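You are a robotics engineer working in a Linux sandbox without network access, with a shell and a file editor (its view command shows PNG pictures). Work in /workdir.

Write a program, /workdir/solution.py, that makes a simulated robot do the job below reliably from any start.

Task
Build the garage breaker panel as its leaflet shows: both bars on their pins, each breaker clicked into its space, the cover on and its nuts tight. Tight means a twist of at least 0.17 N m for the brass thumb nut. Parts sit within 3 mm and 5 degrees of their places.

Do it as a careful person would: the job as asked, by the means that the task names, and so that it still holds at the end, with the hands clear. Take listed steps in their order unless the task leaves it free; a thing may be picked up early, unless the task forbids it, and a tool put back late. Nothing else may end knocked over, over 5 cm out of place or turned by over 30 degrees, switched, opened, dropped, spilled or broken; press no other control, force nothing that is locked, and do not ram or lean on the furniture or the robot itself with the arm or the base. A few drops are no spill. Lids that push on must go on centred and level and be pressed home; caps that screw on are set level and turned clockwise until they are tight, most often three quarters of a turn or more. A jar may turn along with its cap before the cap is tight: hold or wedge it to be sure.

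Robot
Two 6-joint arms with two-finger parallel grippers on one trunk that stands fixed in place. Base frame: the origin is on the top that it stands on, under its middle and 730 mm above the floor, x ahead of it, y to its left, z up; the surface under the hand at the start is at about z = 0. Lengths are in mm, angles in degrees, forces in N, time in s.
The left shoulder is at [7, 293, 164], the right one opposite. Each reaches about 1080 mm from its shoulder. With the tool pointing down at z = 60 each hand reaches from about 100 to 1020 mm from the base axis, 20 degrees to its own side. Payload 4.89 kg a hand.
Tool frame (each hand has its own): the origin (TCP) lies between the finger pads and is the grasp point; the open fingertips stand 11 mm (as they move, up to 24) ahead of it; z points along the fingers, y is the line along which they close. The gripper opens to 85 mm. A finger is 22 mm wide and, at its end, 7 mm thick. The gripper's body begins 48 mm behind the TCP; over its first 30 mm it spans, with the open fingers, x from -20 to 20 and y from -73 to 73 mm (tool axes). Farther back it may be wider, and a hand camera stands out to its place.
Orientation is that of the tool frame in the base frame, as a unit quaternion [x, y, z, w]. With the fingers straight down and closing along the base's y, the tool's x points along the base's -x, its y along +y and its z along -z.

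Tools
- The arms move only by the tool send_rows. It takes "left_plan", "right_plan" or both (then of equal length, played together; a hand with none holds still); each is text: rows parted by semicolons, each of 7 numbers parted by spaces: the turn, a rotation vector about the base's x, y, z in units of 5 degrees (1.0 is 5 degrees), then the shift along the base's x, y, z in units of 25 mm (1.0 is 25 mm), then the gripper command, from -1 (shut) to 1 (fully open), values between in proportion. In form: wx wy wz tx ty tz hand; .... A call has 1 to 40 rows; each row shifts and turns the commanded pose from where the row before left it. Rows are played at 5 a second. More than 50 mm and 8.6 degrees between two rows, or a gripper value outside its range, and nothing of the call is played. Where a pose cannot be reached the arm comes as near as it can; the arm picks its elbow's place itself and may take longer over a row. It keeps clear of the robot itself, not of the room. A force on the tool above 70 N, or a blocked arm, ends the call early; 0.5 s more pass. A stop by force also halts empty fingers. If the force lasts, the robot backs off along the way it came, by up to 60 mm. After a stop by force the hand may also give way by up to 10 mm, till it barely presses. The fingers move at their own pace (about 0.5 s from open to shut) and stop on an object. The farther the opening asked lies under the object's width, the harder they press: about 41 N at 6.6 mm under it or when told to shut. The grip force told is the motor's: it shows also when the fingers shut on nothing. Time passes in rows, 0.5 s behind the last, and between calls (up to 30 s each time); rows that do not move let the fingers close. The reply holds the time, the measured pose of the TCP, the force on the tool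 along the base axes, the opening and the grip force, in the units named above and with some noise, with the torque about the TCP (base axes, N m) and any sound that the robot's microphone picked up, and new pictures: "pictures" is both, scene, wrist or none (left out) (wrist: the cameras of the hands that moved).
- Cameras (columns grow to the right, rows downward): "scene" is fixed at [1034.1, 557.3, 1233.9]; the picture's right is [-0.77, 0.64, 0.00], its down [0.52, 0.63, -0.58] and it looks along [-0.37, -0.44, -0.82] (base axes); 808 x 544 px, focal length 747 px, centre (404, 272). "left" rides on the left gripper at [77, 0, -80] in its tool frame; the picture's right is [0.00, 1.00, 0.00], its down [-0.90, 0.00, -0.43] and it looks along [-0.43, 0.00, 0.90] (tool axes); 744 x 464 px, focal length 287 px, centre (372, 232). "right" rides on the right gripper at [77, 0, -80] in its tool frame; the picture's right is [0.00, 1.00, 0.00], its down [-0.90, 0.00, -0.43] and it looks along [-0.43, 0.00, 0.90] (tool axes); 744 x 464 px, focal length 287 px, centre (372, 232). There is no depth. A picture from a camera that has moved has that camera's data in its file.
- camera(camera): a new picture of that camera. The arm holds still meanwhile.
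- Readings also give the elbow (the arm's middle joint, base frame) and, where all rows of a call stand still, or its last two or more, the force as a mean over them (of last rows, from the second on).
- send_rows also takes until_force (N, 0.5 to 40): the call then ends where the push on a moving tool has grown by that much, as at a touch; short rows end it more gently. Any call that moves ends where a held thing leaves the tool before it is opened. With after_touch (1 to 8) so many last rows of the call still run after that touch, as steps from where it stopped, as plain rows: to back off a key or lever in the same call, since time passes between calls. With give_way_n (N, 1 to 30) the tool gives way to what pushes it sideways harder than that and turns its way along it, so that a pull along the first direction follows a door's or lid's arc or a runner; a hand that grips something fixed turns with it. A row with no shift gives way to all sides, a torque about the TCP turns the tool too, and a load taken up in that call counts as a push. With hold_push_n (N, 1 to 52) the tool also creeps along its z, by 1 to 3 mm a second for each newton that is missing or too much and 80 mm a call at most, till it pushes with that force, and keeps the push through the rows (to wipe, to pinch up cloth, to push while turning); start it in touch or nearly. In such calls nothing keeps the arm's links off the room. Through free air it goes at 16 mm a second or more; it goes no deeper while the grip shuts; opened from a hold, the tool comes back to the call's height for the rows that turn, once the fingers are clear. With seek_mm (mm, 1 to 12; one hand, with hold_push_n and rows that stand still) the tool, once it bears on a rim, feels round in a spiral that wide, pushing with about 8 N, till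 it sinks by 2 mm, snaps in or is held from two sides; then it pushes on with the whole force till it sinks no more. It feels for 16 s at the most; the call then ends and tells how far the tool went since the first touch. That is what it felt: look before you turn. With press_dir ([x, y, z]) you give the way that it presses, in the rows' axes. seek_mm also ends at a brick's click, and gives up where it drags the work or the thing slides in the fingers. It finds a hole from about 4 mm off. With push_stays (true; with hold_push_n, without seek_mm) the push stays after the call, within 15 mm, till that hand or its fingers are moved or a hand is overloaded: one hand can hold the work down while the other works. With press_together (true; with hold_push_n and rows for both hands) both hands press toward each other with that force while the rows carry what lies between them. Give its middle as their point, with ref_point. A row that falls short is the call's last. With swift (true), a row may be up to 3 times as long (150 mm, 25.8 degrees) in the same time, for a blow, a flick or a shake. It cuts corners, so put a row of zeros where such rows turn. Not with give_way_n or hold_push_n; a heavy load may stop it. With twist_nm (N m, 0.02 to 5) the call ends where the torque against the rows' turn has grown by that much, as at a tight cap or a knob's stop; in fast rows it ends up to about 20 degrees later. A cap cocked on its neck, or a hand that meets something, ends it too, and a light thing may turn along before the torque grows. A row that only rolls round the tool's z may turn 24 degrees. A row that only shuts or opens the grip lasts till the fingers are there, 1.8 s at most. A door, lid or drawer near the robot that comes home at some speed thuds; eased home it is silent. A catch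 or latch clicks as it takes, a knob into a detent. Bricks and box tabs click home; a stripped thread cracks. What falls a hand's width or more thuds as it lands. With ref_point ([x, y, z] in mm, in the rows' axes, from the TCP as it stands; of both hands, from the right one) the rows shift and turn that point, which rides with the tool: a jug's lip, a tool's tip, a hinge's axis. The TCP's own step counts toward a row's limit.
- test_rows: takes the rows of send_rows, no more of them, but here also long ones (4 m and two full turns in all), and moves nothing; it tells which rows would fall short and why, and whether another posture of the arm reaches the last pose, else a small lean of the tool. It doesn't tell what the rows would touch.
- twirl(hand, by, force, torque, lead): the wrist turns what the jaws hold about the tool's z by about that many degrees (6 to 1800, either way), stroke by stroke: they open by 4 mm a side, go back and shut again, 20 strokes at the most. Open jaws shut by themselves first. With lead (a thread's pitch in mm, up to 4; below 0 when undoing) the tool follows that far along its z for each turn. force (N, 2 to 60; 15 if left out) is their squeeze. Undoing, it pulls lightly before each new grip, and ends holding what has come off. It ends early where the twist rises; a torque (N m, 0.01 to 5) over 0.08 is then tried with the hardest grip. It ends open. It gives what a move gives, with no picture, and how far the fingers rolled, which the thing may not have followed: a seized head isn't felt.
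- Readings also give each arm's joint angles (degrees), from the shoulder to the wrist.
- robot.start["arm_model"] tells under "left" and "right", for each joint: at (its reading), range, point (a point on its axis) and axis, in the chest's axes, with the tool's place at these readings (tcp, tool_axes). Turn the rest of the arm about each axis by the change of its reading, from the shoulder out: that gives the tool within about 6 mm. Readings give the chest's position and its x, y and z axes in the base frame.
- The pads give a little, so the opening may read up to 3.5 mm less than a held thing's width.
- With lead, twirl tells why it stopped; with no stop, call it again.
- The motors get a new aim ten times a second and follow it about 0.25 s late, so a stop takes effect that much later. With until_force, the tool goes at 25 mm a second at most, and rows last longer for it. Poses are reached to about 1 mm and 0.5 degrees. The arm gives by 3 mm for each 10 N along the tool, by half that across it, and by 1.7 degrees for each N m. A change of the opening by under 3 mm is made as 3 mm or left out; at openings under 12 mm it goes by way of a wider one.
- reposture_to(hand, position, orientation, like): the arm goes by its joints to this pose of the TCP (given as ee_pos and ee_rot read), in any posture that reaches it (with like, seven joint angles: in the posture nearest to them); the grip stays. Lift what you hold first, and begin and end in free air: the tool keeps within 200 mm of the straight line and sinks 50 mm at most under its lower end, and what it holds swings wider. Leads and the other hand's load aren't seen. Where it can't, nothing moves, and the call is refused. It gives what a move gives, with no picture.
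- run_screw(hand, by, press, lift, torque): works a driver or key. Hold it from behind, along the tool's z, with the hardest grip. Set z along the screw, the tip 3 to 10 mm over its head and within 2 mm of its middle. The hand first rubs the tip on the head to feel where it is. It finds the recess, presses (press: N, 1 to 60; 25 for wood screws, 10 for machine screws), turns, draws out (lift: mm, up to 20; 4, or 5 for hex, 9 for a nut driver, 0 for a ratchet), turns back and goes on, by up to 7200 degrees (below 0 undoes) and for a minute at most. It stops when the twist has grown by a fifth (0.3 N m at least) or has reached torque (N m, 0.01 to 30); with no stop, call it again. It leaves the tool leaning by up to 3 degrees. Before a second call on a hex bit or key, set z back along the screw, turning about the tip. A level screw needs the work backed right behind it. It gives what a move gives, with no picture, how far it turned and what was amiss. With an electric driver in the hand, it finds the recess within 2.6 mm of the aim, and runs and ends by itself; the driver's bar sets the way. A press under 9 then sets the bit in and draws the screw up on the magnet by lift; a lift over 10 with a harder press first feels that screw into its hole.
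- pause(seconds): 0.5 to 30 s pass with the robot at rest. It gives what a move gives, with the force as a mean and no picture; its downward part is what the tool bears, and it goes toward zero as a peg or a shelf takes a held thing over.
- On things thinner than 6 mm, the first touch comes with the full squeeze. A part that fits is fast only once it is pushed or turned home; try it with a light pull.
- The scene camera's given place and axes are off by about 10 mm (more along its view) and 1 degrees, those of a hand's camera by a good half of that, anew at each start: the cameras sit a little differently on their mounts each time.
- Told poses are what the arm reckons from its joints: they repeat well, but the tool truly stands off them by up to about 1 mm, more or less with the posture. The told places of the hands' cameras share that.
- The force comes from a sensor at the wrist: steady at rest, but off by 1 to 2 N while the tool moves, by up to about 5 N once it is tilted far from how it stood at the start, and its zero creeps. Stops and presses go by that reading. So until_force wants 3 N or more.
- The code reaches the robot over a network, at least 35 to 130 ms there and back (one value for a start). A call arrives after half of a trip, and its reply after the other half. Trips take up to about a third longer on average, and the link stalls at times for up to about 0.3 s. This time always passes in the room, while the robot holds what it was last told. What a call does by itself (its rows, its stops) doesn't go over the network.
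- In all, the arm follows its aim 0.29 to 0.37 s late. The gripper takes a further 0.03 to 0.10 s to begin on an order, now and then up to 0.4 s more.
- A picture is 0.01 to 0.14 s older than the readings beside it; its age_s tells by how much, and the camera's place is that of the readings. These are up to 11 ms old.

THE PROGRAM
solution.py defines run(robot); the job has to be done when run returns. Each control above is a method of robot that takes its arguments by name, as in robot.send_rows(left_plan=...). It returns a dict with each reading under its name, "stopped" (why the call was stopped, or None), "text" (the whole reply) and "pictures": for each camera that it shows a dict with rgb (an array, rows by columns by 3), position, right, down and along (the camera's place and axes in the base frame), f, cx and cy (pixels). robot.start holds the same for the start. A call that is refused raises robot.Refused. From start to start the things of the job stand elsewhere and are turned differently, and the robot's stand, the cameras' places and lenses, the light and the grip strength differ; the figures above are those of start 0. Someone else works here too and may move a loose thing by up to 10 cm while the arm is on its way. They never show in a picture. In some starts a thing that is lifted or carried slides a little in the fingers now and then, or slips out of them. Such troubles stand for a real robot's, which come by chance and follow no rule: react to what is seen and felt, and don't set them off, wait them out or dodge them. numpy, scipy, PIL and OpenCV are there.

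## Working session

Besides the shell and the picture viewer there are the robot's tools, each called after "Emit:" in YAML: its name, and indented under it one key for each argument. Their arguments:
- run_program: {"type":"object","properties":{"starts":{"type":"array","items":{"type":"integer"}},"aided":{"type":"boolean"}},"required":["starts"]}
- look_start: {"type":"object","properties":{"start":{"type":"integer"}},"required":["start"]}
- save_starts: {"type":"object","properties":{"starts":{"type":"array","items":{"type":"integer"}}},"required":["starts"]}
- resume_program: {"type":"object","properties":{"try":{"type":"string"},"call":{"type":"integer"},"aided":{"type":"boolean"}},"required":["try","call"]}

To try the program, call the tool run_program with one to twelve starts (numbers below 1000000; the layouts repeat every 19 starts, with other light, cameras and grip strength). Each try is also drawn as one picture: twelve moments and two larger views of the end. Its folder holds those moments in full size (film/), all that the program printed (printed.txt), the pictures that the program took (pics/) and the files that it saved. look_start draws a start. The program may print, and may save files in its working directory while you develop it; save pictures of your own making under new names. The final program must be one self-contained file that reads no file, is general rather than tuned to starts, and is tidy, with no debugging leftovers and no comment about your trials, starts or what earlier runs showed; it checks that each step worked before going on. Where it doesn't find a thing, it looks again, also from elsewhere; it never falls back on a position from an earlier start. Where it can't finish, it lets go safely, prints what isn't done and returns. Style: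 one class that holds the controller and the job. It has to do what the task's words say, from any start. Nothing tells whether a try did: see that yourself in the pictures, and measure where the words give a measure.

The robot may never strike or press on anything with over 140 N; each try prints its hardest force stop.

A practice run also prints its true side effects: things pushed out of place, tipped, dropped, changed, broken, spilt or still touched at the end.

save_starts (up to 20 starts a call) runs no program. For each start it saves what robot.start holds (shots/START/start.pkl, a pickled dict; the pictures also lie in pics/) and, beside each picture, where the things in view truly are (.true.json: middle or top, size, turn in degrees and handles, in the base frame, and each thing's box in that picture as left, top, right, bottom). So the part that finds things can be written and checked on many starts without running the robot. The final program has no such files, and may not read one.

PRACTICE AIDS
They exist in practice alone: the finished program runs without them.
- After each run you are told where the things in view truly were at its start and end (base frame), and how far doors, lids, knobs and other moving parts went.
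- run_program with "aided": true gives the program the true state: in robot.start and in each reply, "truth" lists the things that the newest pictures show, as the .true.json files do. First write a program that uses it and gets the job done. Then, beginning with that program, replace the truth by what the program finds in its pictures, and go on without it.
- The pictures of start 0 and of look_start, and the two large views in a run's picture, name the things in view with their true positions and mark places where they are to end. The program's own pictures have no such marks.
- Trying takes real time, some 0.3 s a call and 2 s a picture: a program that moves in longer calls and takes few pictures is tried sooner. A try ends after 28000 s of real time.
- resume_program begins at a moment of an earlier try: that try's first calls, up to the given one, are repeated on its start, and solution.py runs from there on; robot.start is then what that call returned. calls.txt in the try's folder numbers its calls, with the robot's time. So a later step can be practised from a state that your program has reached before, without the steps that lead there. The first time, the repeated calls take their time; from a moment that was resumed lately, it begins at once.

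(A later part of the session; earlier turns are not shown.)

View /workdir/v/sc0.png

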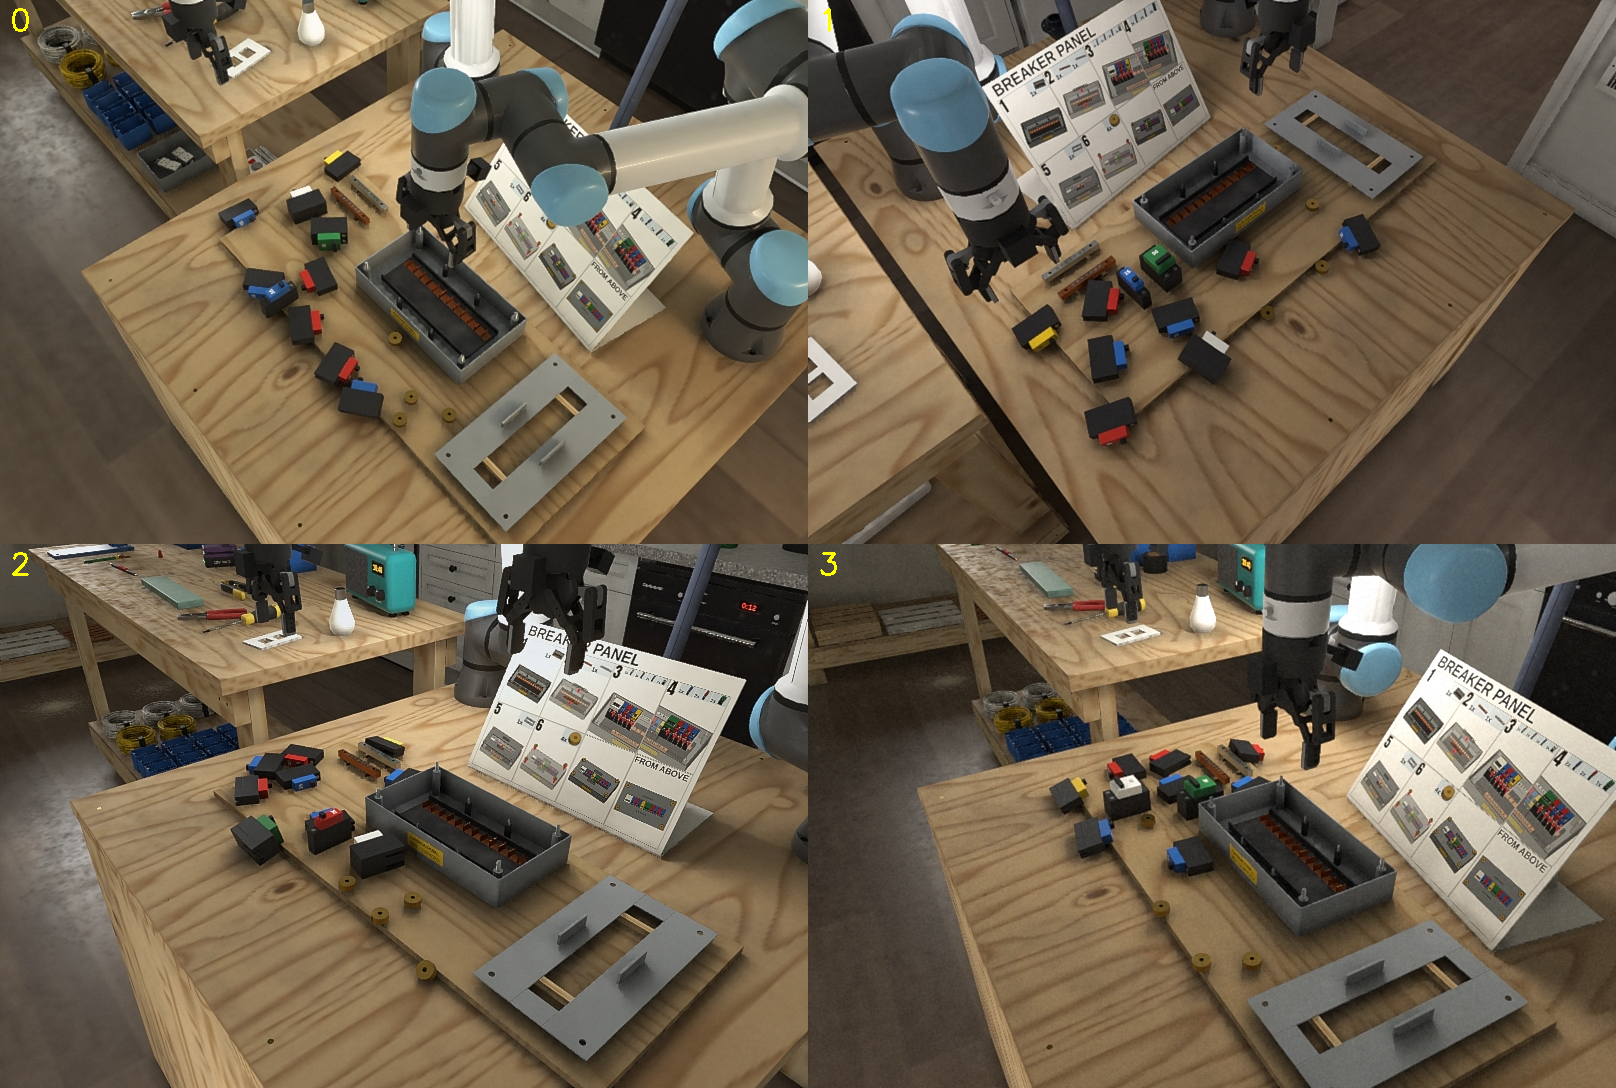

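View /workdir/v/sc1.png

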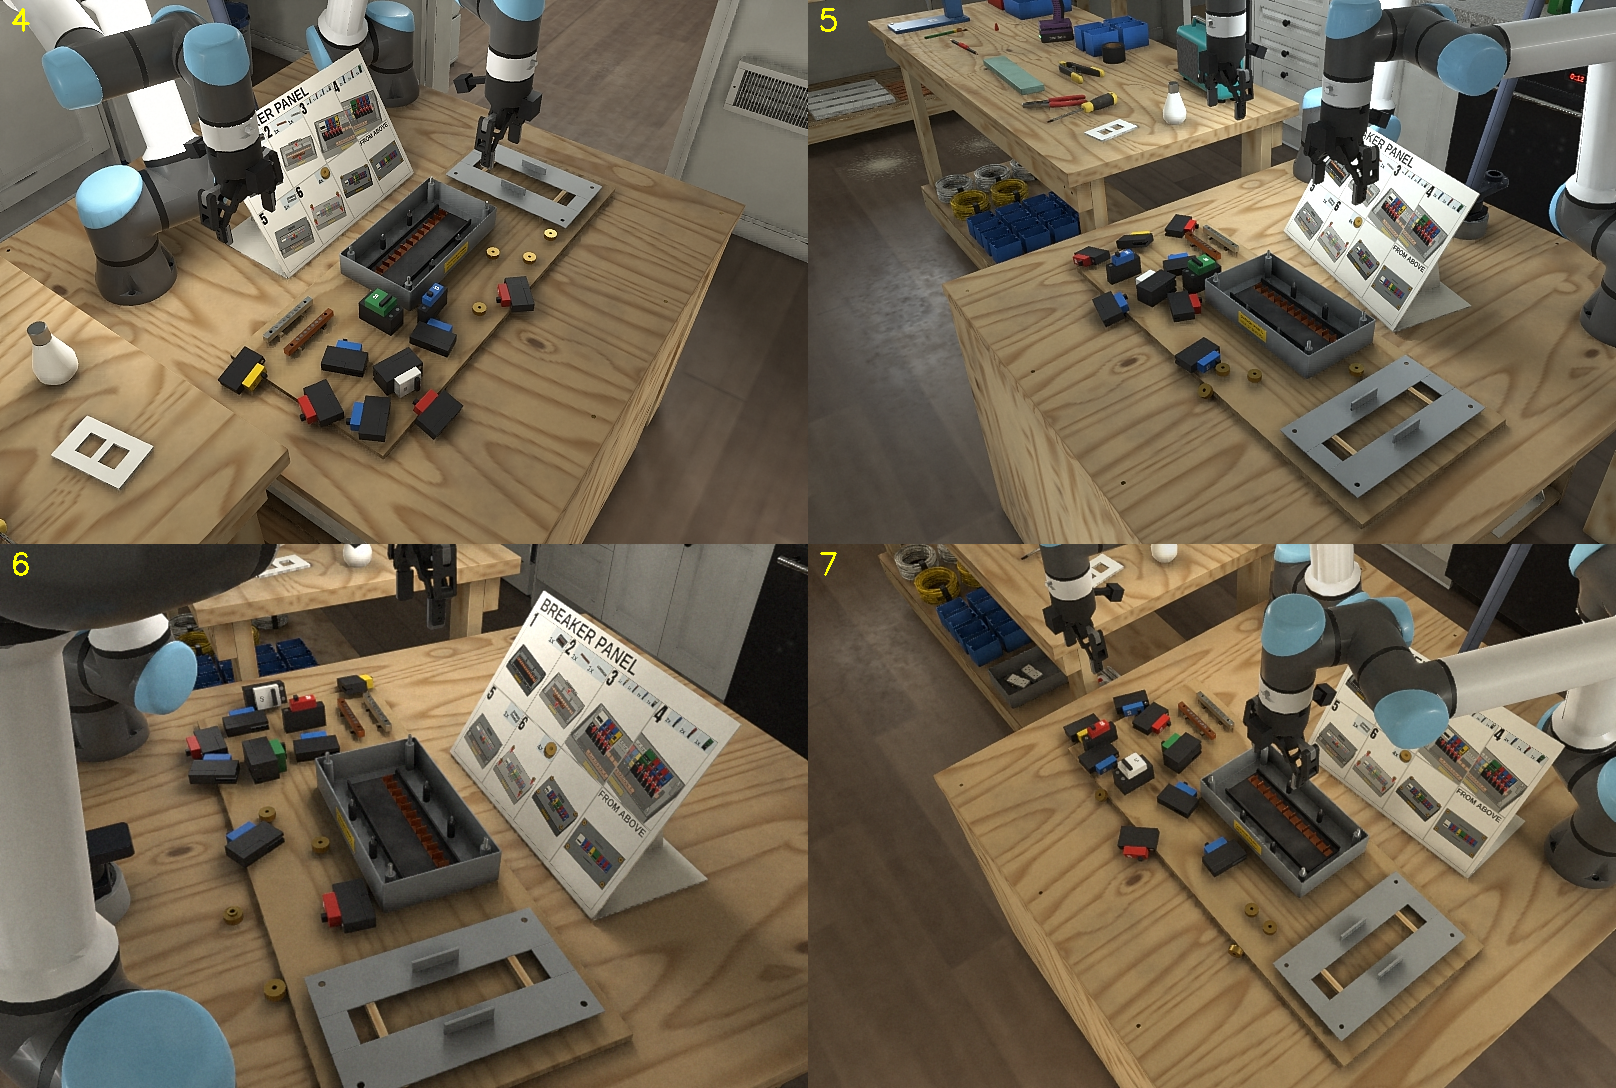

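View /workdir/v/sc2.png

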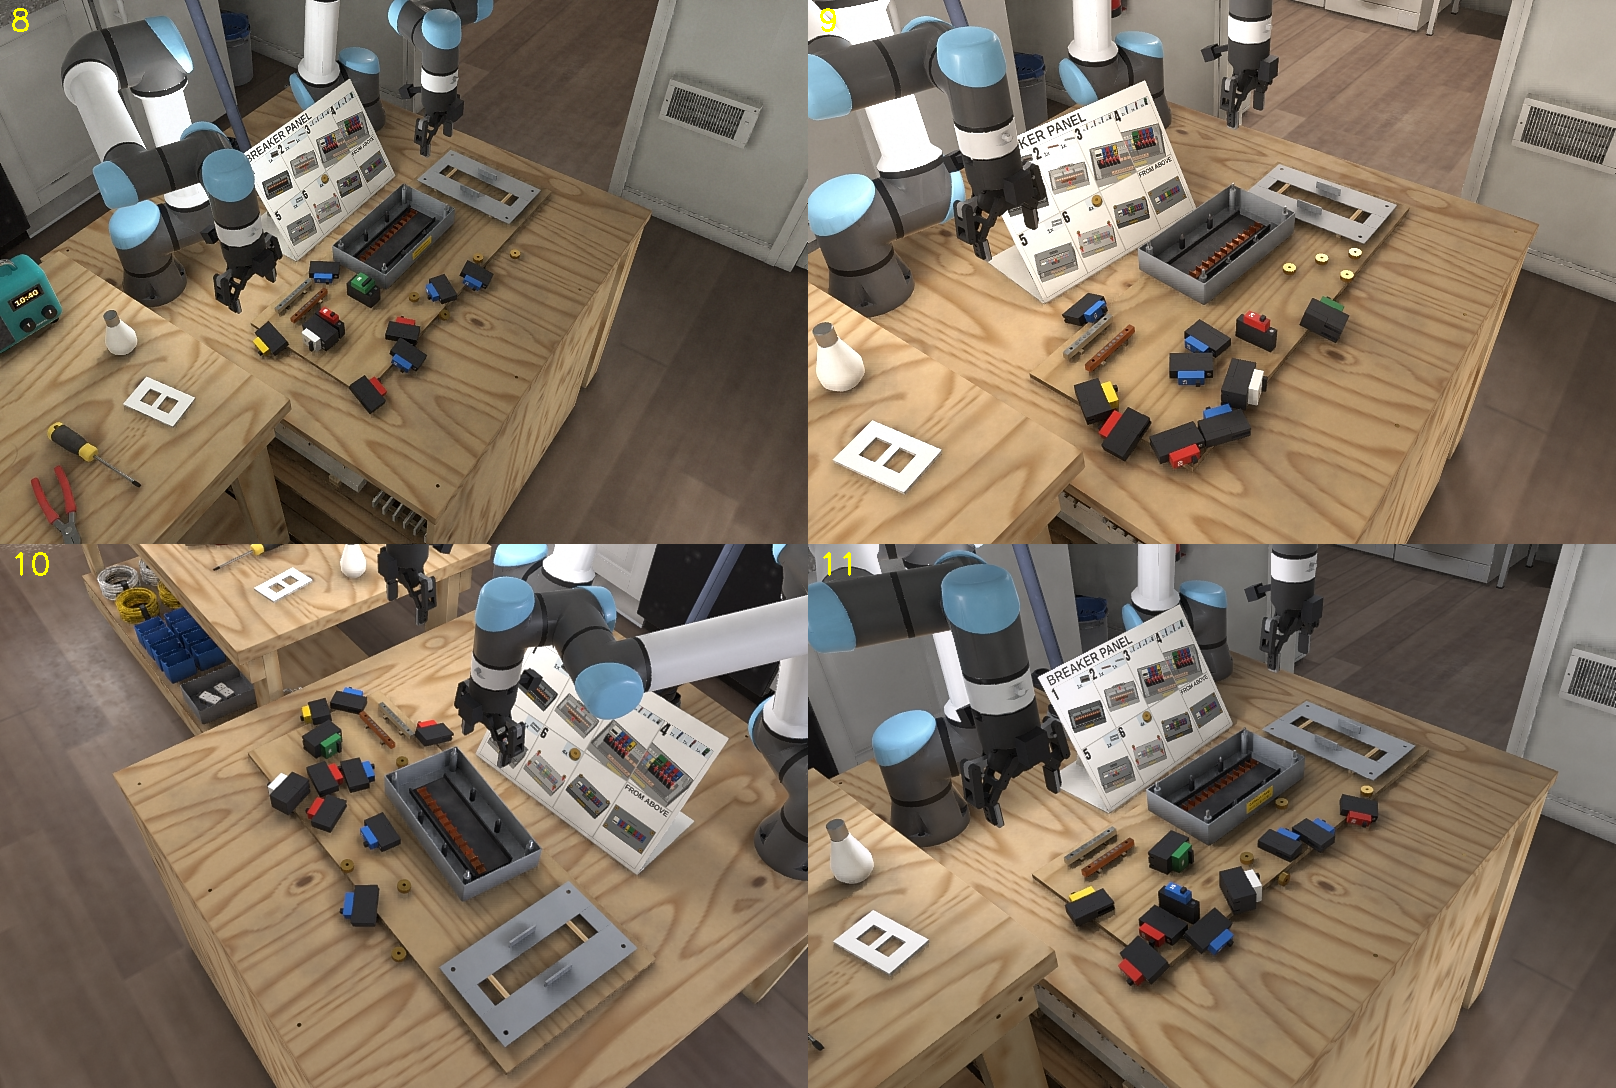

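View /workdir/v/sc3.png

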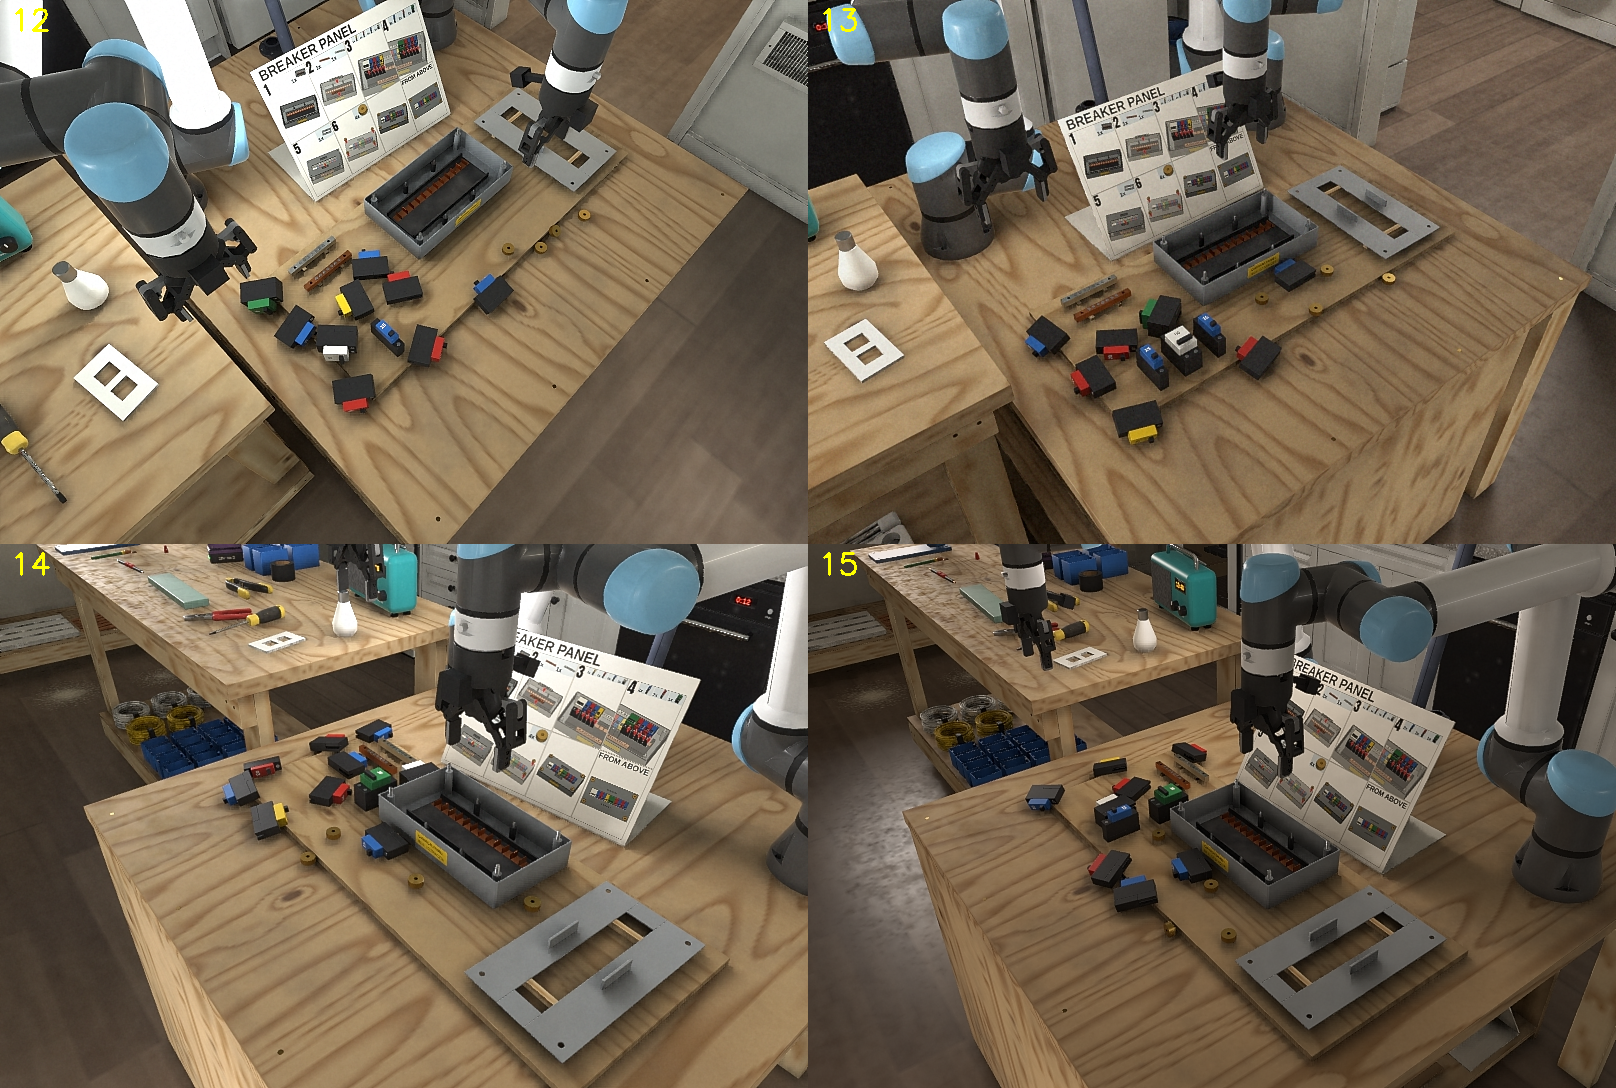

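View /workdir/v/sc4.png

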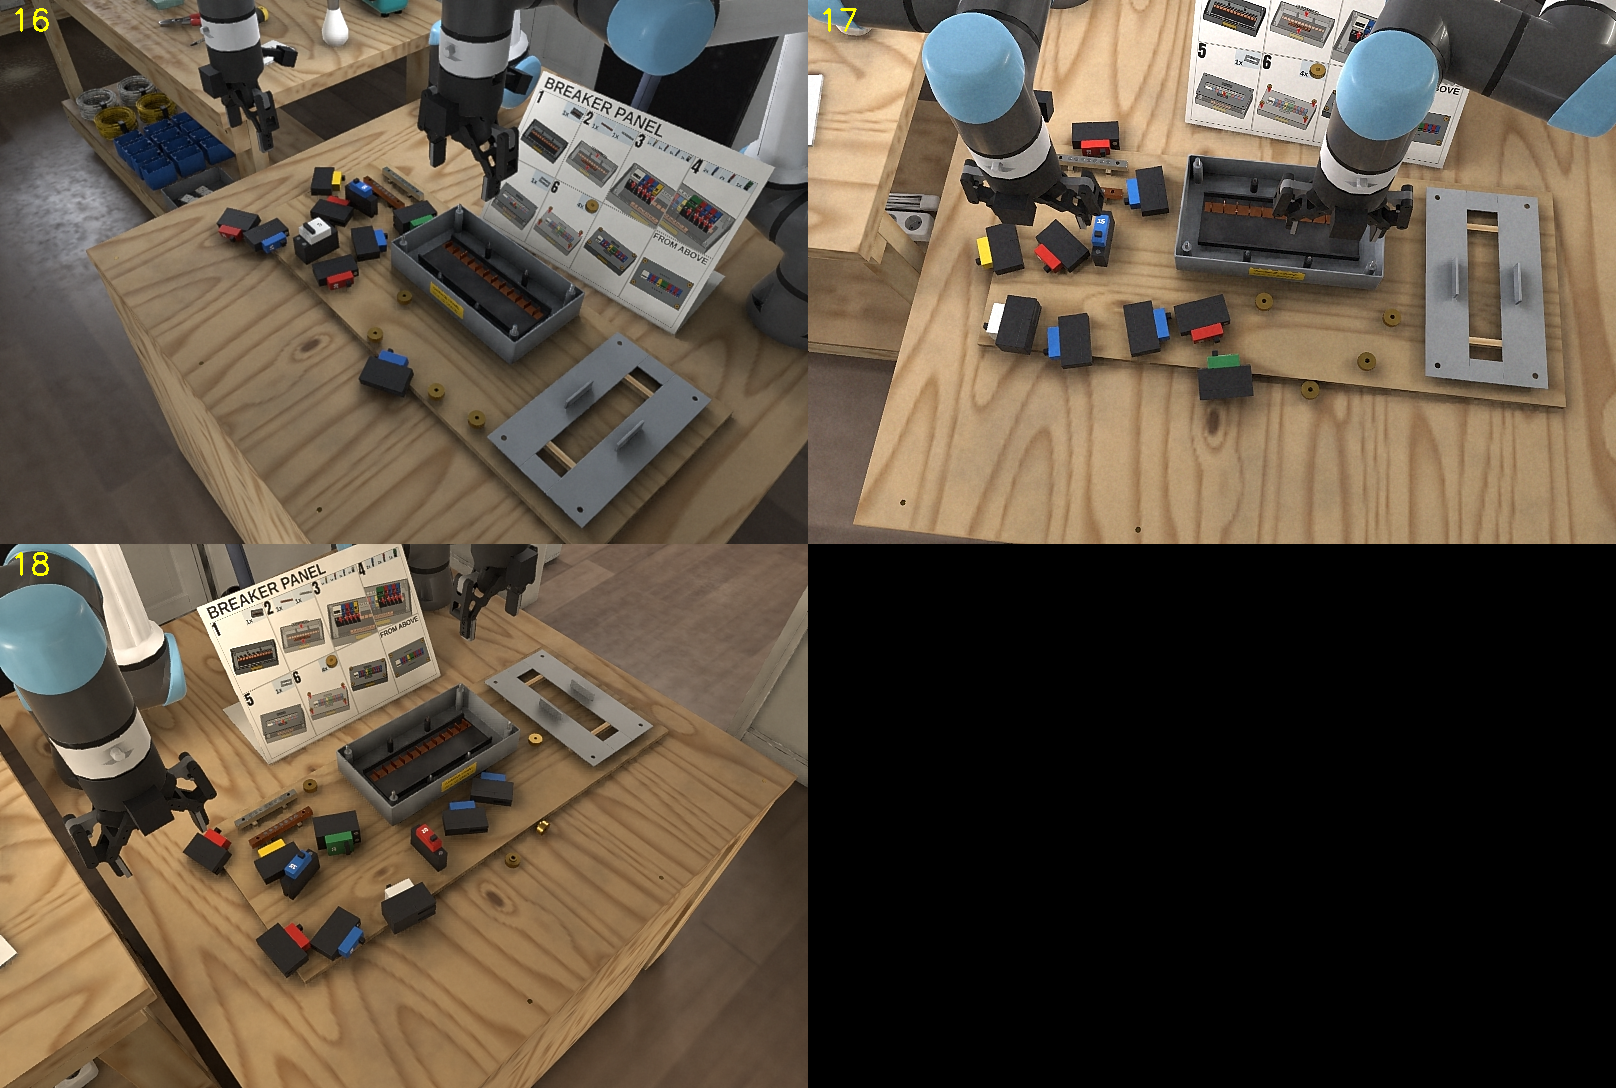

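```bash
cd /workdir; cat > lib0.py <<'E'
import numpy as np, time, os, sys, pickle
from scipy.spatial.transform import Rotation as Rot
def Rz(a): return Rot.from_euler('z',a,degrees=True).as_matrix()
def Ry(a): return Rot.from_euler('y',a,degrees=True).as_matrix()
def Rx(a): return Rot.from_euler('x',a,degrees=True).as_matrix()
DOWN=np.diag([-1.,1,-1])
class B:
    def __init__(s,robot):
        s.r=robot; s.last=robot.start; s.g={'left':1.,'right':1.}; s.pics=[]
    def pose(s,h):
        return np.array(s.last[h+'_ee_pos'],float),Rot.from_quat(s.last[h+'_ee_rot']).as_matrix()
    def move(s,h,p,R=None,g=None,step=45,ang=8,**kw):
        p0,R0=s.pose(h)
        if R is None: R=R0
        if g is not None: s.g[h]=g
        d=np.array(p,float)-p0; w=np.degrees(Rot.from_matrix(R@R0.T).as_rotvec())
        n=int(max(1,np.ceil(np.linalg.norm(d)/step),np.ceil(np.linalg.norm(w)/ang)))
        row=' '.join('%.4f'%v for v in list(w/n/5)+list(d/n/25)+[s.g[h]])
        while n>0:
            k=min(n,40); n-=k
            s.last=s.r.send_rows(**{h+'_plan':';'.join([row]*k)},**kw)
        q,Q=s.pose(h)
        print('move',h,np.round(p,1),'err',np.round(q-p,1),round(np.degrees(Rot.from_matrix(Q@R.T).magnitude()),2),s.last['stopped'],s.last[h+'_joint angles'],s.last['clock'])
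        return s.last
    def cam(s,h,tag=''):
        r=s.r.camera(camera=h)
        pic=r['pictures'][h]
        s.pics.append(dict(pic,tag=tag,hand=h,pose=s.pose(h) if h!='scene' else None,truth=r.get('truth')))
        return r
    def view(s,h,cp,R,tag=''):
        s.move(h,np.array(cp)-R@np.array([77,0,-80.]),R)
        return s.cam(h,tag)
E
cat > /tmp/main.py <<'E'
def run(robot):
    print(os.getcwd(), os.listdir('.'), sys.version, os.cpu_count())
    print([a for a in dir(robot) if not a.startswith('_')])
    b=B(robot)
    t=time.time()
    r=b.view('left',[480,10,300],DOWN)
    print(r.keys()); print(r['text']); print(b.last['text'])
    b.view('left',[430,10,220],DOWN)
    b.move('left',[550,60,300],Rz(90)@DOWN)
    b.move('left',[500,60,330],Rz(165)@DOWN)
    b.view('left',[500,20,330],Rz(175)@Ry(-25)@DOWN,'leaf')
    b.view('left',[450,110,290],Rz(175)@Ry(-25)@DOWN,'leaf')
    b.view('left',[450,-60,290],Rz(175)@Ry(-25)@DOWN,'leaf')
    b.cam('scene')
    print(time.time()-t)
    pickle.dump(b.pics,open('pics.pkl','wb'))
E
cat lib0.py /tmp/main.py > solution.py
```

```text
(no output)
```

Emit:
run_program:
  starts: [0]
  aided: true

```text
start 0: the program ran to its end; ended at 12 s after 13 calls; force stops 0; side effects: none; picture: runs/002_start0/film.png
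truly, at the start (base frame, mm): garage breaker panel middle [475.0, 10.0, 47.0], turned 90.0 degrees; neutral bar middle [400.0, -295.0, 26.0], turned 90.0 degrees; ground bar middle [450.0, -295.0, 26.0], turned 90.0 degrees; panel cover middle [535.0, 315.0, 34.0], turned 180.0 degrees; white double breaker middle [520.0, -359.0, 31.0], turned -113.0 degrees; blue breaker middle [638.0, -428.0, 18.0], turned -95.0 degrees; red breaker middle [701.0, -7.0, 21.0], turned -1.0 degrees; blue breaker middle [708.0, -247.0, 21.0], turned 1.0 degrees; yellow breaker middle [391.0, -410.0, 21.0], turned -90.0 degrees; green double breaker middle [535.0, -255.0, 31.0], turned 83.0 degrees; red breaker middle [692.0, -119.0, 21.0], turned 25.0 degrees; blue breaker middle [708.0, 66.0, 21.0], turned 0.0 degrees; red breaker middle [618.0, -194.0, 21.0], turned -24.0 degrees; blue breaker middle [704.0, -192.0, 45.0], turned -91.0 degrees; brass thumb nut middle [644.0, 124.0, 19.0], turned -121.0 degrees; brass thumb nut middle [588.0, 14.0, 19.0], turned -90.0 degrees
truly, at the end (base frame, mm): garage breaker panel middle [475.0, 10.0, 47.0], turned 90.0 degrees; neutral bar middle [400.0, -295.0, 26.0], turned 90.0 degrees; ground bar middle [450.0, -295.0, 26.0], turned 90.0 degrees; panel cover middle [535.0, 315.0, 34.0], turned 180.0 degrees; white double breaker middle [520.0, -359.0, 31.0], turned -113.0 degrees; blue breaker middle [638.0, -428.0, 18.0], turned -95.0 degrees; red breaker middle [701.0, -7.0, 21.0], turned -1.0 degrees; blue breaker middle [708.0, -247.0, 21.0], turned 1.0 degrees; yellow breaker middle [391.0, -410.0, 21.0], turned -90.0 degrees; green double breaker middle [535.0, -255.0, 31.0], turned 83.0 degrees; red breaker middle [692.0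, -119.0, 21.0], turned 25.0 degrees; blue breaker middle [708.0, 66.0, 21.0], turned 0.0 degrees; red breaker middle [618.0, -194.0, 21.0], turned -24.0 degrees; blue breaker middle [704.0, -192.0, 45.0], turned -91.0 degrees; brass thumb nut middle [644.0, 124.0, 19.0], turned -121.0 degrees; brass thumb nut middle [588.0, 14.0, 19.0], turned -90.0 degrees
/workdir/runs/002_start0 ['.link', 'solution.py', 'printed.txt', 'pics'] 3.13.15 (main, Aug  5 2026, 12:25:43) [GCC 15.3.0] 2
['Refused', 'start']
move left [557.  10. 220.] err [ 0.1  0.  -0.8] 0.11 None [27.5, 20.9, 0.0, 83.9, 104.7, 90.1, 27.6] 1.5
dict_keys(['stopped', 'text', 'taken', 'truth', 'pictures'])
taken
clock: 1.5
left_ee_pos: [557.1, 10.0, 219.2]
left_ee_rot: [0.0, 1.0, 0.001, 0.0]
left_contact_force: [-1.0, -0.1, 0.8]
left_torque: [0.02, -0.13, -0.01]
left_grip_width: 85.2
left_gripper_force: 0.0
left_joint angles: [27.5, 20.9, 0.0, 83.9, 104.7, 90.1, 27.6]
left_elbow: [191.0, 344.1, 560.9]
right_ee_pos: [596.9, -491.3, 349.9]
right_ee_rot: [0.0, 1.0, 0.0, 0.0]
right_contact_force: [0.0, -0.1, 0.2]
right_torque: [0.02, 0.0, 0.0]
right_grip_width: 85.2
right_gripper_force: 0.1
right_joint angles: [-21.9, 4.4, 0.0, 84.9, 89.4, 90.0, -21.9]
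right_elbow: [93.0, -425.9, 587.9]
left joints allow a turn about the tool's z of: [200.0, -140.0]
chest position: [0.1, 0.0, 163.9]
chest axes: [[1.0, 0.0, 0.0], [0.0, 1.0, 0.0], [0.0, 0.0, 1.0]]
move left [507.  10. 140.] err [ 0.3 -0.1  0.2] 0.11 None [29.8, 19.8, 0.0, 97.8, 117.8, 90.0, 29.8] 3.0
move left [550  60 300] err [0.5 0.6 0.3] 0.46 None [23.4, 13.8, 0.0, 81.4, 95.6, 89.8, 113.4] 6.3
move left [500  60 330] err [ 9.4  0.2 -6. ] 14.91 None [25.0, 9.1, 0.0, 83.5, 92.8, 89.6, 175.1] 8.8
move left [396.8  29.  290. ] err [110.3  31.5  33.8] 34.26 None [25.0, 9.3, 0.0, 83.0, 91.5, 89.3, 175.4] 9.8
move left [346.8 119.  250. ] err [157.1 -55.5  71.4] 33.85 None [24.9, 9.0, 0.0, 83.6, 91.3, 89.4, 175.3] 10.8
move left [346.8 -51.  250. ] err [154.9 114.   70.7] 33.79 None [24.8, 8.9, 0.0, 83.9, 91.3, 88.9, 175.3] 11.9
10.273206233978271
```

```bash
cd /workdir; ls -R runs | head -50; cat runs/002_start0/calls.txt | cut -c1-200
```

```text
runs:
002_start0

runs/002_start0:
calls.txt
film
film.png
pics
pics.pkl
printed.txt
solution.py

runs/002_start0/film:
00_0s.png
01_0s.png
02_6s.png
03_6s.png
04_6s.png
05_12s.png
06_12s.png
07_12s.png
08_12s.png
09_12s.png
10_12s.png
11_12s.png

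runs/002_start0/pics:
000_left.json
000_left.png
000_right.json
000_right.png
000_scene.json
000_scene.png
002_left.json
002_left.png
004_left.json
004_left.png
009_left.json
009_left.png
011_left.json
011_left.png
014_left.json
014_left.png
015_scene.json
015_scene.png
1 1.5 s send_rows
2 1.6 s camera
3 3.0 s send_rows
4 3.1 s camera
5 6.3 s send_rows
6 8.8 s send_rows
7 9.8 s send_rows
8 9.9 s camera
9 10.8 s send_rows
10 10.9 s camera
11 11.9 s send_rows
12 12.0 s camera
13 12.2 s camera
```

View /workdir/runs/002_start0/pics/004_left.png

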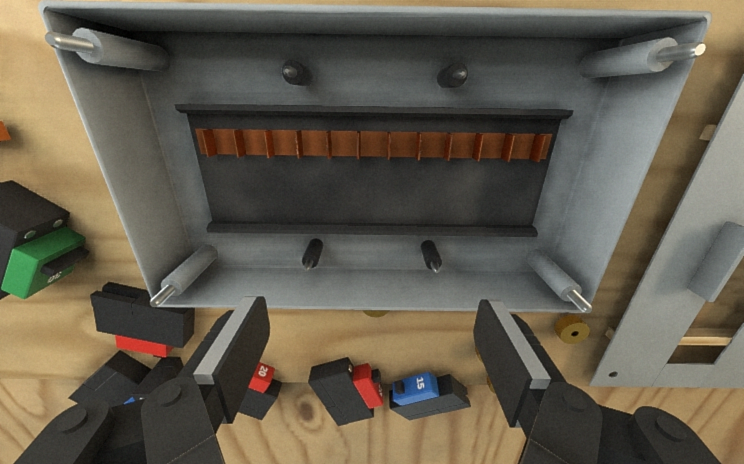

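View /workdir/runs/002_start0/pics/009_left.png

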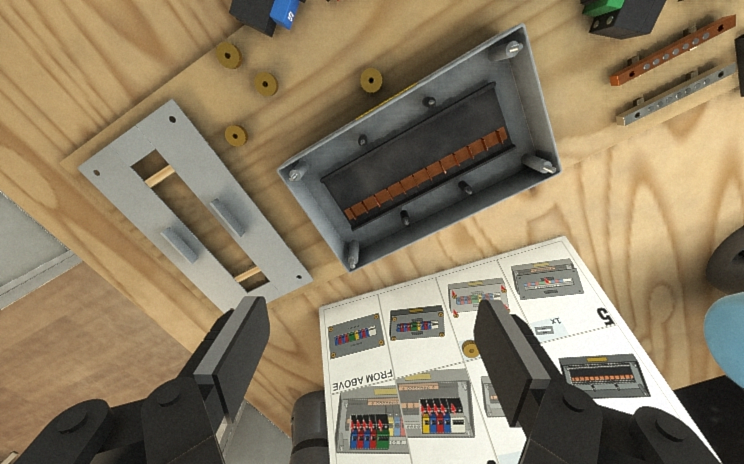

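```bash
cd /workdir; cat > /tmp/main.py <<'E'
def run(robot):
    b=B(robot)
    b.move('left',[550,60,330],Rz(-90)@DOWN)
    b.move('left',[500,60,330],Rz(-179)@DOWN)
    R=Rz(-179)@Ry(-30)@DOWN
    b.view('left',[500,20,330],R,'leaf')
    b.view('left',[440,90,310],R,'leaf')
    b.view('left',[440,-70,310],R,'leaf')
    R=Rz(-179)@Ry(-10)@DOWN
    b.view('left',[400,-60,290],R,'leaf')
    b.view('left',[400,60,290],R,'leaf')
    b.view('left',[400,120,290],R,'leaf')
    b.cam('scene')
    pickle.dump(b.pics,open('pics.pkl','wb'))
E
cat lib0.py /tmp/main.py > solution.py
```

```text
(no output)
```

Emit:
run_program:
  starts: [0]
  aided: true

```text
start 0: the program ran to its end; ended at 16 s after 15 calls; force stops 0; side effects: none; picture: runs/003_start0/film.png
truly, at the start (base frame, mm): garage breaker panel middle [475.0, 10.0, 47.0], turned 90.0 degrees; neutral bar middle [400.0, -295.0, 26.0], turned 90.0 degrees; ground bar middle [450.0, -295.0, 26.0], turned 90.0 degrees; panel cover middle [535.0, 315.0, 34.0], turned 180.0 degrees; white double breaker middle [520.0, -359.0, 31.0], turned -113.0 degrees; blue breaker middle [638.0, -428.0, 18.0], turned -95.0 degrees; red breaker middle [701.0, -7.0, 21.0], turned -1.0 degrees; blue breaker middle [708.0, -247.0, 21.0], turned 1.0 degrees; yellow breaker middle [391.0, -410.0, 21.0], turned -90.0 degrees; green double breaker middle [535.0, -255.0, 31.0], turned 83.0 degrees; red breaker middle [692.0, -119.0, 21.0], turned 25.0 degrees; blue breaker middle [708.0, 66.0, 21.0], turned 0.0 degrees; red breaker middle [618.0, -194.0, 21.0], turned -24.0 degrees; blue breaker middle [704.0, -192.0, 45.0], turned -91.0 degrees; brass thumb nut middle [644.0, 124.0, 19.0], turned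 -121.0 degrees; brass thumb nut middle [588.0, 14.0, 19.0], turned -90.0 degrees
truly, at the end (base frame, mm): garage breaker panel middle [475.0, 10.0, 47.0], turned 90.0 degrees; neutral bar middle [400.0, -295.0, 26.0], turned 90.0 degrees; ground bar middle [450.0, -295.0, 26.0], turned 90.0 degrees; panel cover middle [535.0, 315.0, 34.0], turned 180.0 degrees; white double breaker middle [520.0, -359.0, 31.0], turned -113.0 degrees; blue breaker middle [638.0, -428.0, 18.0], turned -95.0 degrees; red breaker middle [701.0, -7.0, 21.0], turned -1.0 degrees; blue breaker middle [708.0, -247.0, 21.0], turned 1.0 degrees; yellow breaker middle [391.0, -410.0, 21.0], turned -90.0 degrees; green double breaker middle [535.0, -255.0, 31.0], turned 83.0 degrees; red breaker middle [692.0, -119.0, 21.0], turned 25.0 degrees; blue breaker middle [708.0, 66.0, 21.0], turned 0.0 degrees; red breaker middle [618.0, -194.0, 21.0], turned -24.0 degrees; blue breaker middle [704.0, -192.0, 45.0], turned -91.0 degrees; brass thumb nut middle [644.0, 124.0, 19.0], turned -121.0 degrees; brass thumb nut middle [588.0, 14.0, 19.0], turned -90.0 degrees
move left [550  60 330] err [-0.3 -0.3  0. ] 0.2 None [23.6, 13.8, 0.0, 76.9, 90.6, 90.0, -66.2] 3.2
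move left [500  60 330] err [-0.1  0.2  0.3] 0.39 None [25.7, 8.1, 0.0, 83.8, 92.0, 90.1, -153.6] 6.3
move left [393.3  18.1 299.2] err [ 0.7 -0.2 -0.1] 0.18 None [28.5, 15.0, 0.0, 78.1, 66.4, 75.7, -153.7] 7.9
move left [333.3  88.1 279.2] err [ 0.6 -0.2 -0.3] 0.3 None [24.7, 2.6, 0.0, 95.3, 70.4, 77.2, -157.2] 9.3
move left [333.3 -71.9 279.2] err [-0.5  0.2 -0.1] 0.41 None [38.9, 18.4, 0.0, 77.2, 71.2, 71.4, -144.3] 11.0
move left [310.3 -61.6 224.6] err [0.3 0.8 0.5] 0.16 None [44.8, 9.4, 0.0, 96.6, 99.1, 82.7, -134.8] 12.6
move left [310.3  58.4 224.6] err [ 0.1 -0.2  0. ] 0.29 None [34.2, -4.2, 0.0, 110.6, 98.5, 84.2, -145.2] 14.1
move left [310.3 118.4 224.6] err [-0.7  0.3 -0.4] 0.15 None [27.2, -10.9, 0.0, 116.3, 96.6, 85.3, -152.2] 15.3
```

```bash
cd /workdir; python3 -c "
import pickle,cv2,numpy as np
P=pickle.load(open('runs/003_start0/pics.pkl','rb'))
a=[cv2.rotate(p['rgb'][:,:,::-1],cv2.ROTATE_180) for p in P[:6]]
cv2.imwrite('v/a.png',np.vstack([np.hstack(a[0:2]),np.hstack(a[2:4]),np.hstack(a[4:6])]))
"
```

```text
(no output)
```

View /workdir/v/a.png

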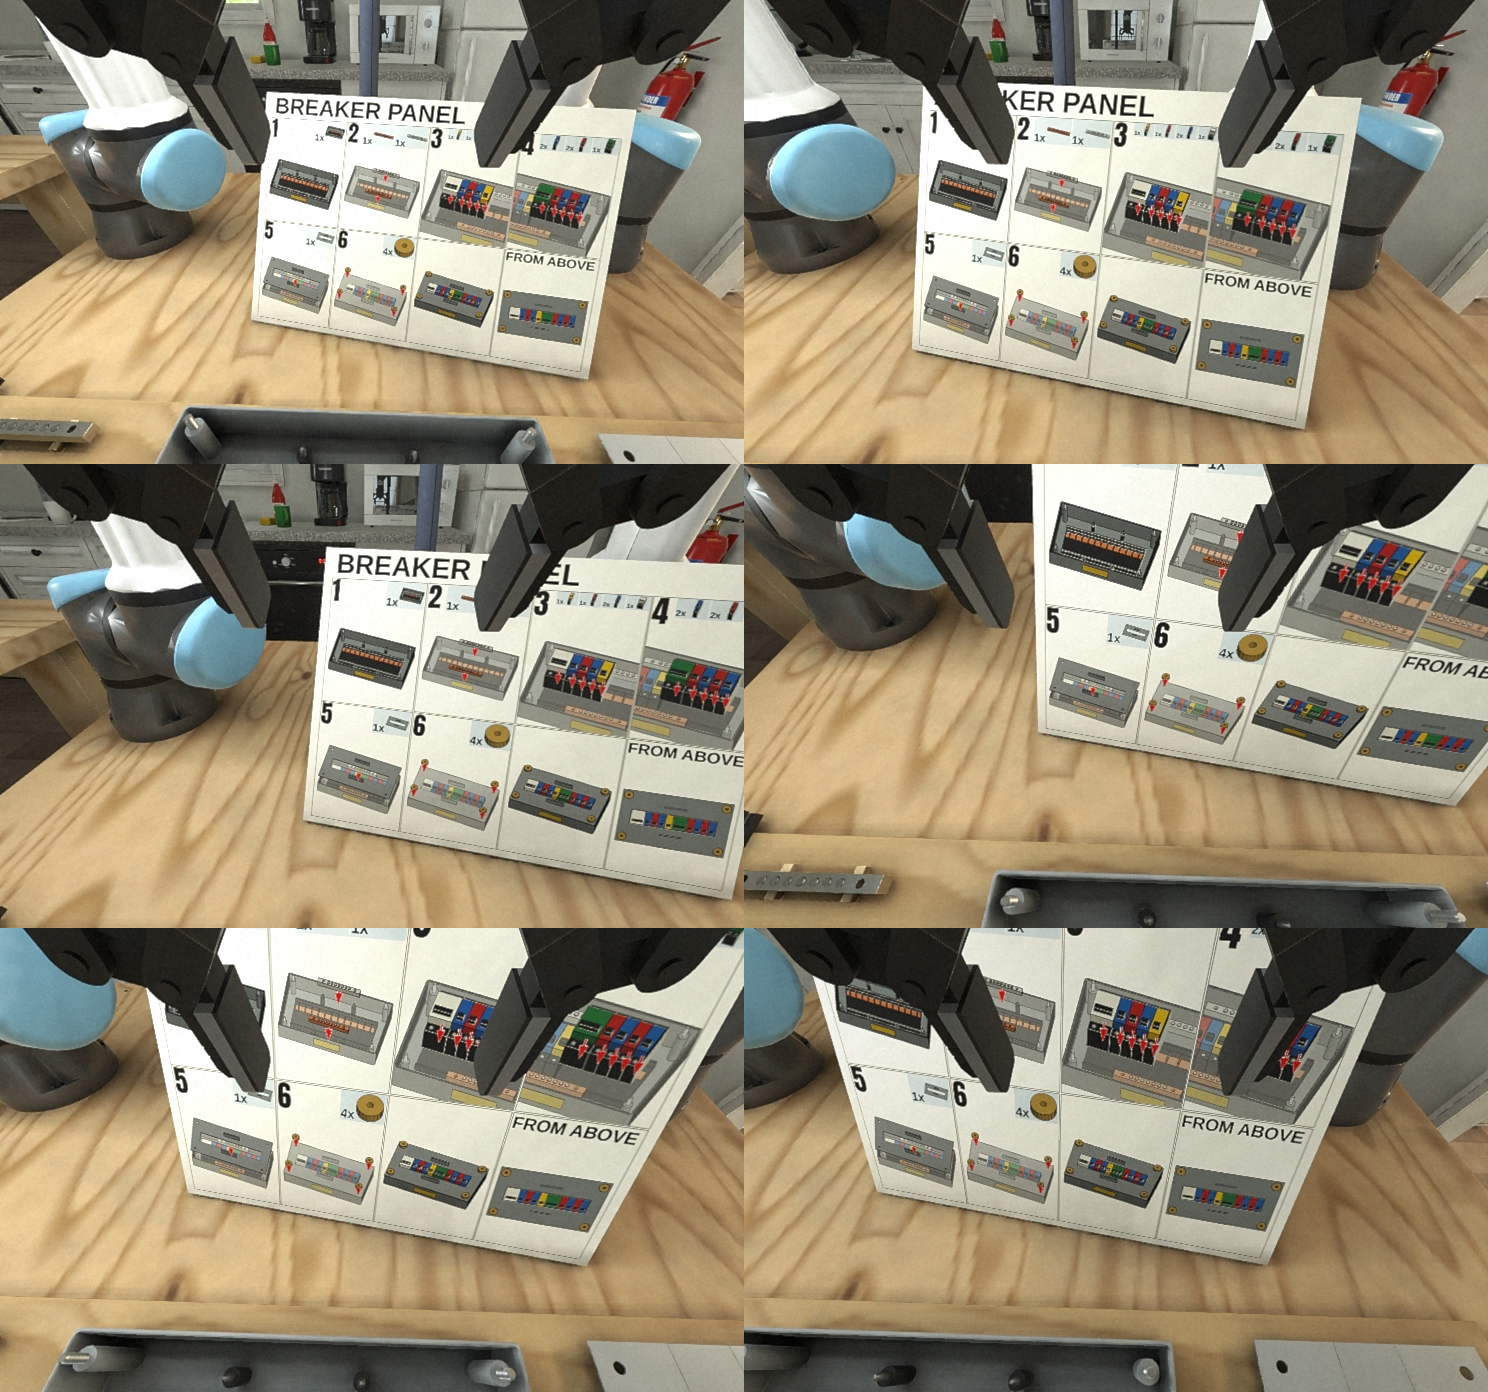

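```bash
cd /workdir; python3 - <<'E'
import pickle,numpy as np
P=pickle.load(open('runs/003_start0/pics.pkl','rb'))
def ray(p,u,v):
    u=743-u; v=463-v
    d=p['along']+p['right']*(u-p['cx'])/p['f']+p['down']*(v-p['cy'])/p['f']
    return p['position'],d/np.linalg.norm(d)
def tri(rs):
    A=sum(np.eye(3)-np.outer(d,d) for o,d in rs); b=sum((np.eye(3)-np.outer(d,d))@o for o,d in rs)
    return np.linalg.solve(A,b)
print('TL',tri([ray(P[0],267,92),ray(P[1],922-744,85),ray(P[2],326,547-464)]))
print('BL',tri([ray(P[0],251,321),ray(P[1],912-744,349),ray(P[2],303,821-464)]))
print('BR',tri([ray(P[0],587,378),ray(P[1],1305-744,428),ray(P[2],729,899-464)]))
print('TR',tri([ray(P[0],636,109),ray(P[1],1361-744,98)]))
E
```

```text
TL [ 106.11848303 -121.07673156  268.81829623]
BL [ 249.9398538  -149.53067142    8.27924099]
BR [317.14457896 268.37031258  -0.88763551]
TR [183.63146216 283.75209142 267.80804437]
```

```bash
cd /workdir; cat > /tmp/main.py <<'E'
def run(robot):
    b=B(robot)
    b.move('left',[550,60,330],Rz(-90)@DOWN)
    b.move('left',[500,60,330],Rz(-179)@DOWN)
    BL=np.array([250,-150,4.]);BR=np.array([317,268,4.]);TL=np.array([110,-125,268.])
    n=np.cross(BR-BL,TL-BL); n/=np.linalg.norm(n); print(n)
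    R=Rz(-189)@Ry(-37)@DOWN
    for u,v in((.37,.68),(.62,.68),(.87,.68),(.87,.3),(.62,.3),(.37,.3),(.15,.35)):
        b.view('left',BL+u*(BR-BL)+v*(TL-BL)+n*140,R,'leaf')
    b.move('left',[480,60,330],Rz(-179)@DOWN)
    b.move('left',[550,200,330],Rz(-90)@DOWN)
    # breakers
    b.view('right',[420,-320,170],DOWN)
    b.view('right',[350,-300,170],DOWN)
    b.view('right',[620,-200,190],DOWN)
    b.view('right',[640,-300,170],Rz(90)@DOWN)
    b.view('right',[700,-300,150],Rz(90)@Ry(-25)@DOWN)
    b.view('right',[780,-200,170],Rz(179)@DOWN)
    b.view('right',[660,-290,170],Rz(179)@DOWN)
    b.view('right',[780,30,170],Rz(179)@DOWN)
    b.cam('scene')
    pickle.dump(b.pics,open('pics.pkl','wb'))
E
cat lib0.py /tmp/main.py > solution.py
```

```text
(no output)
```

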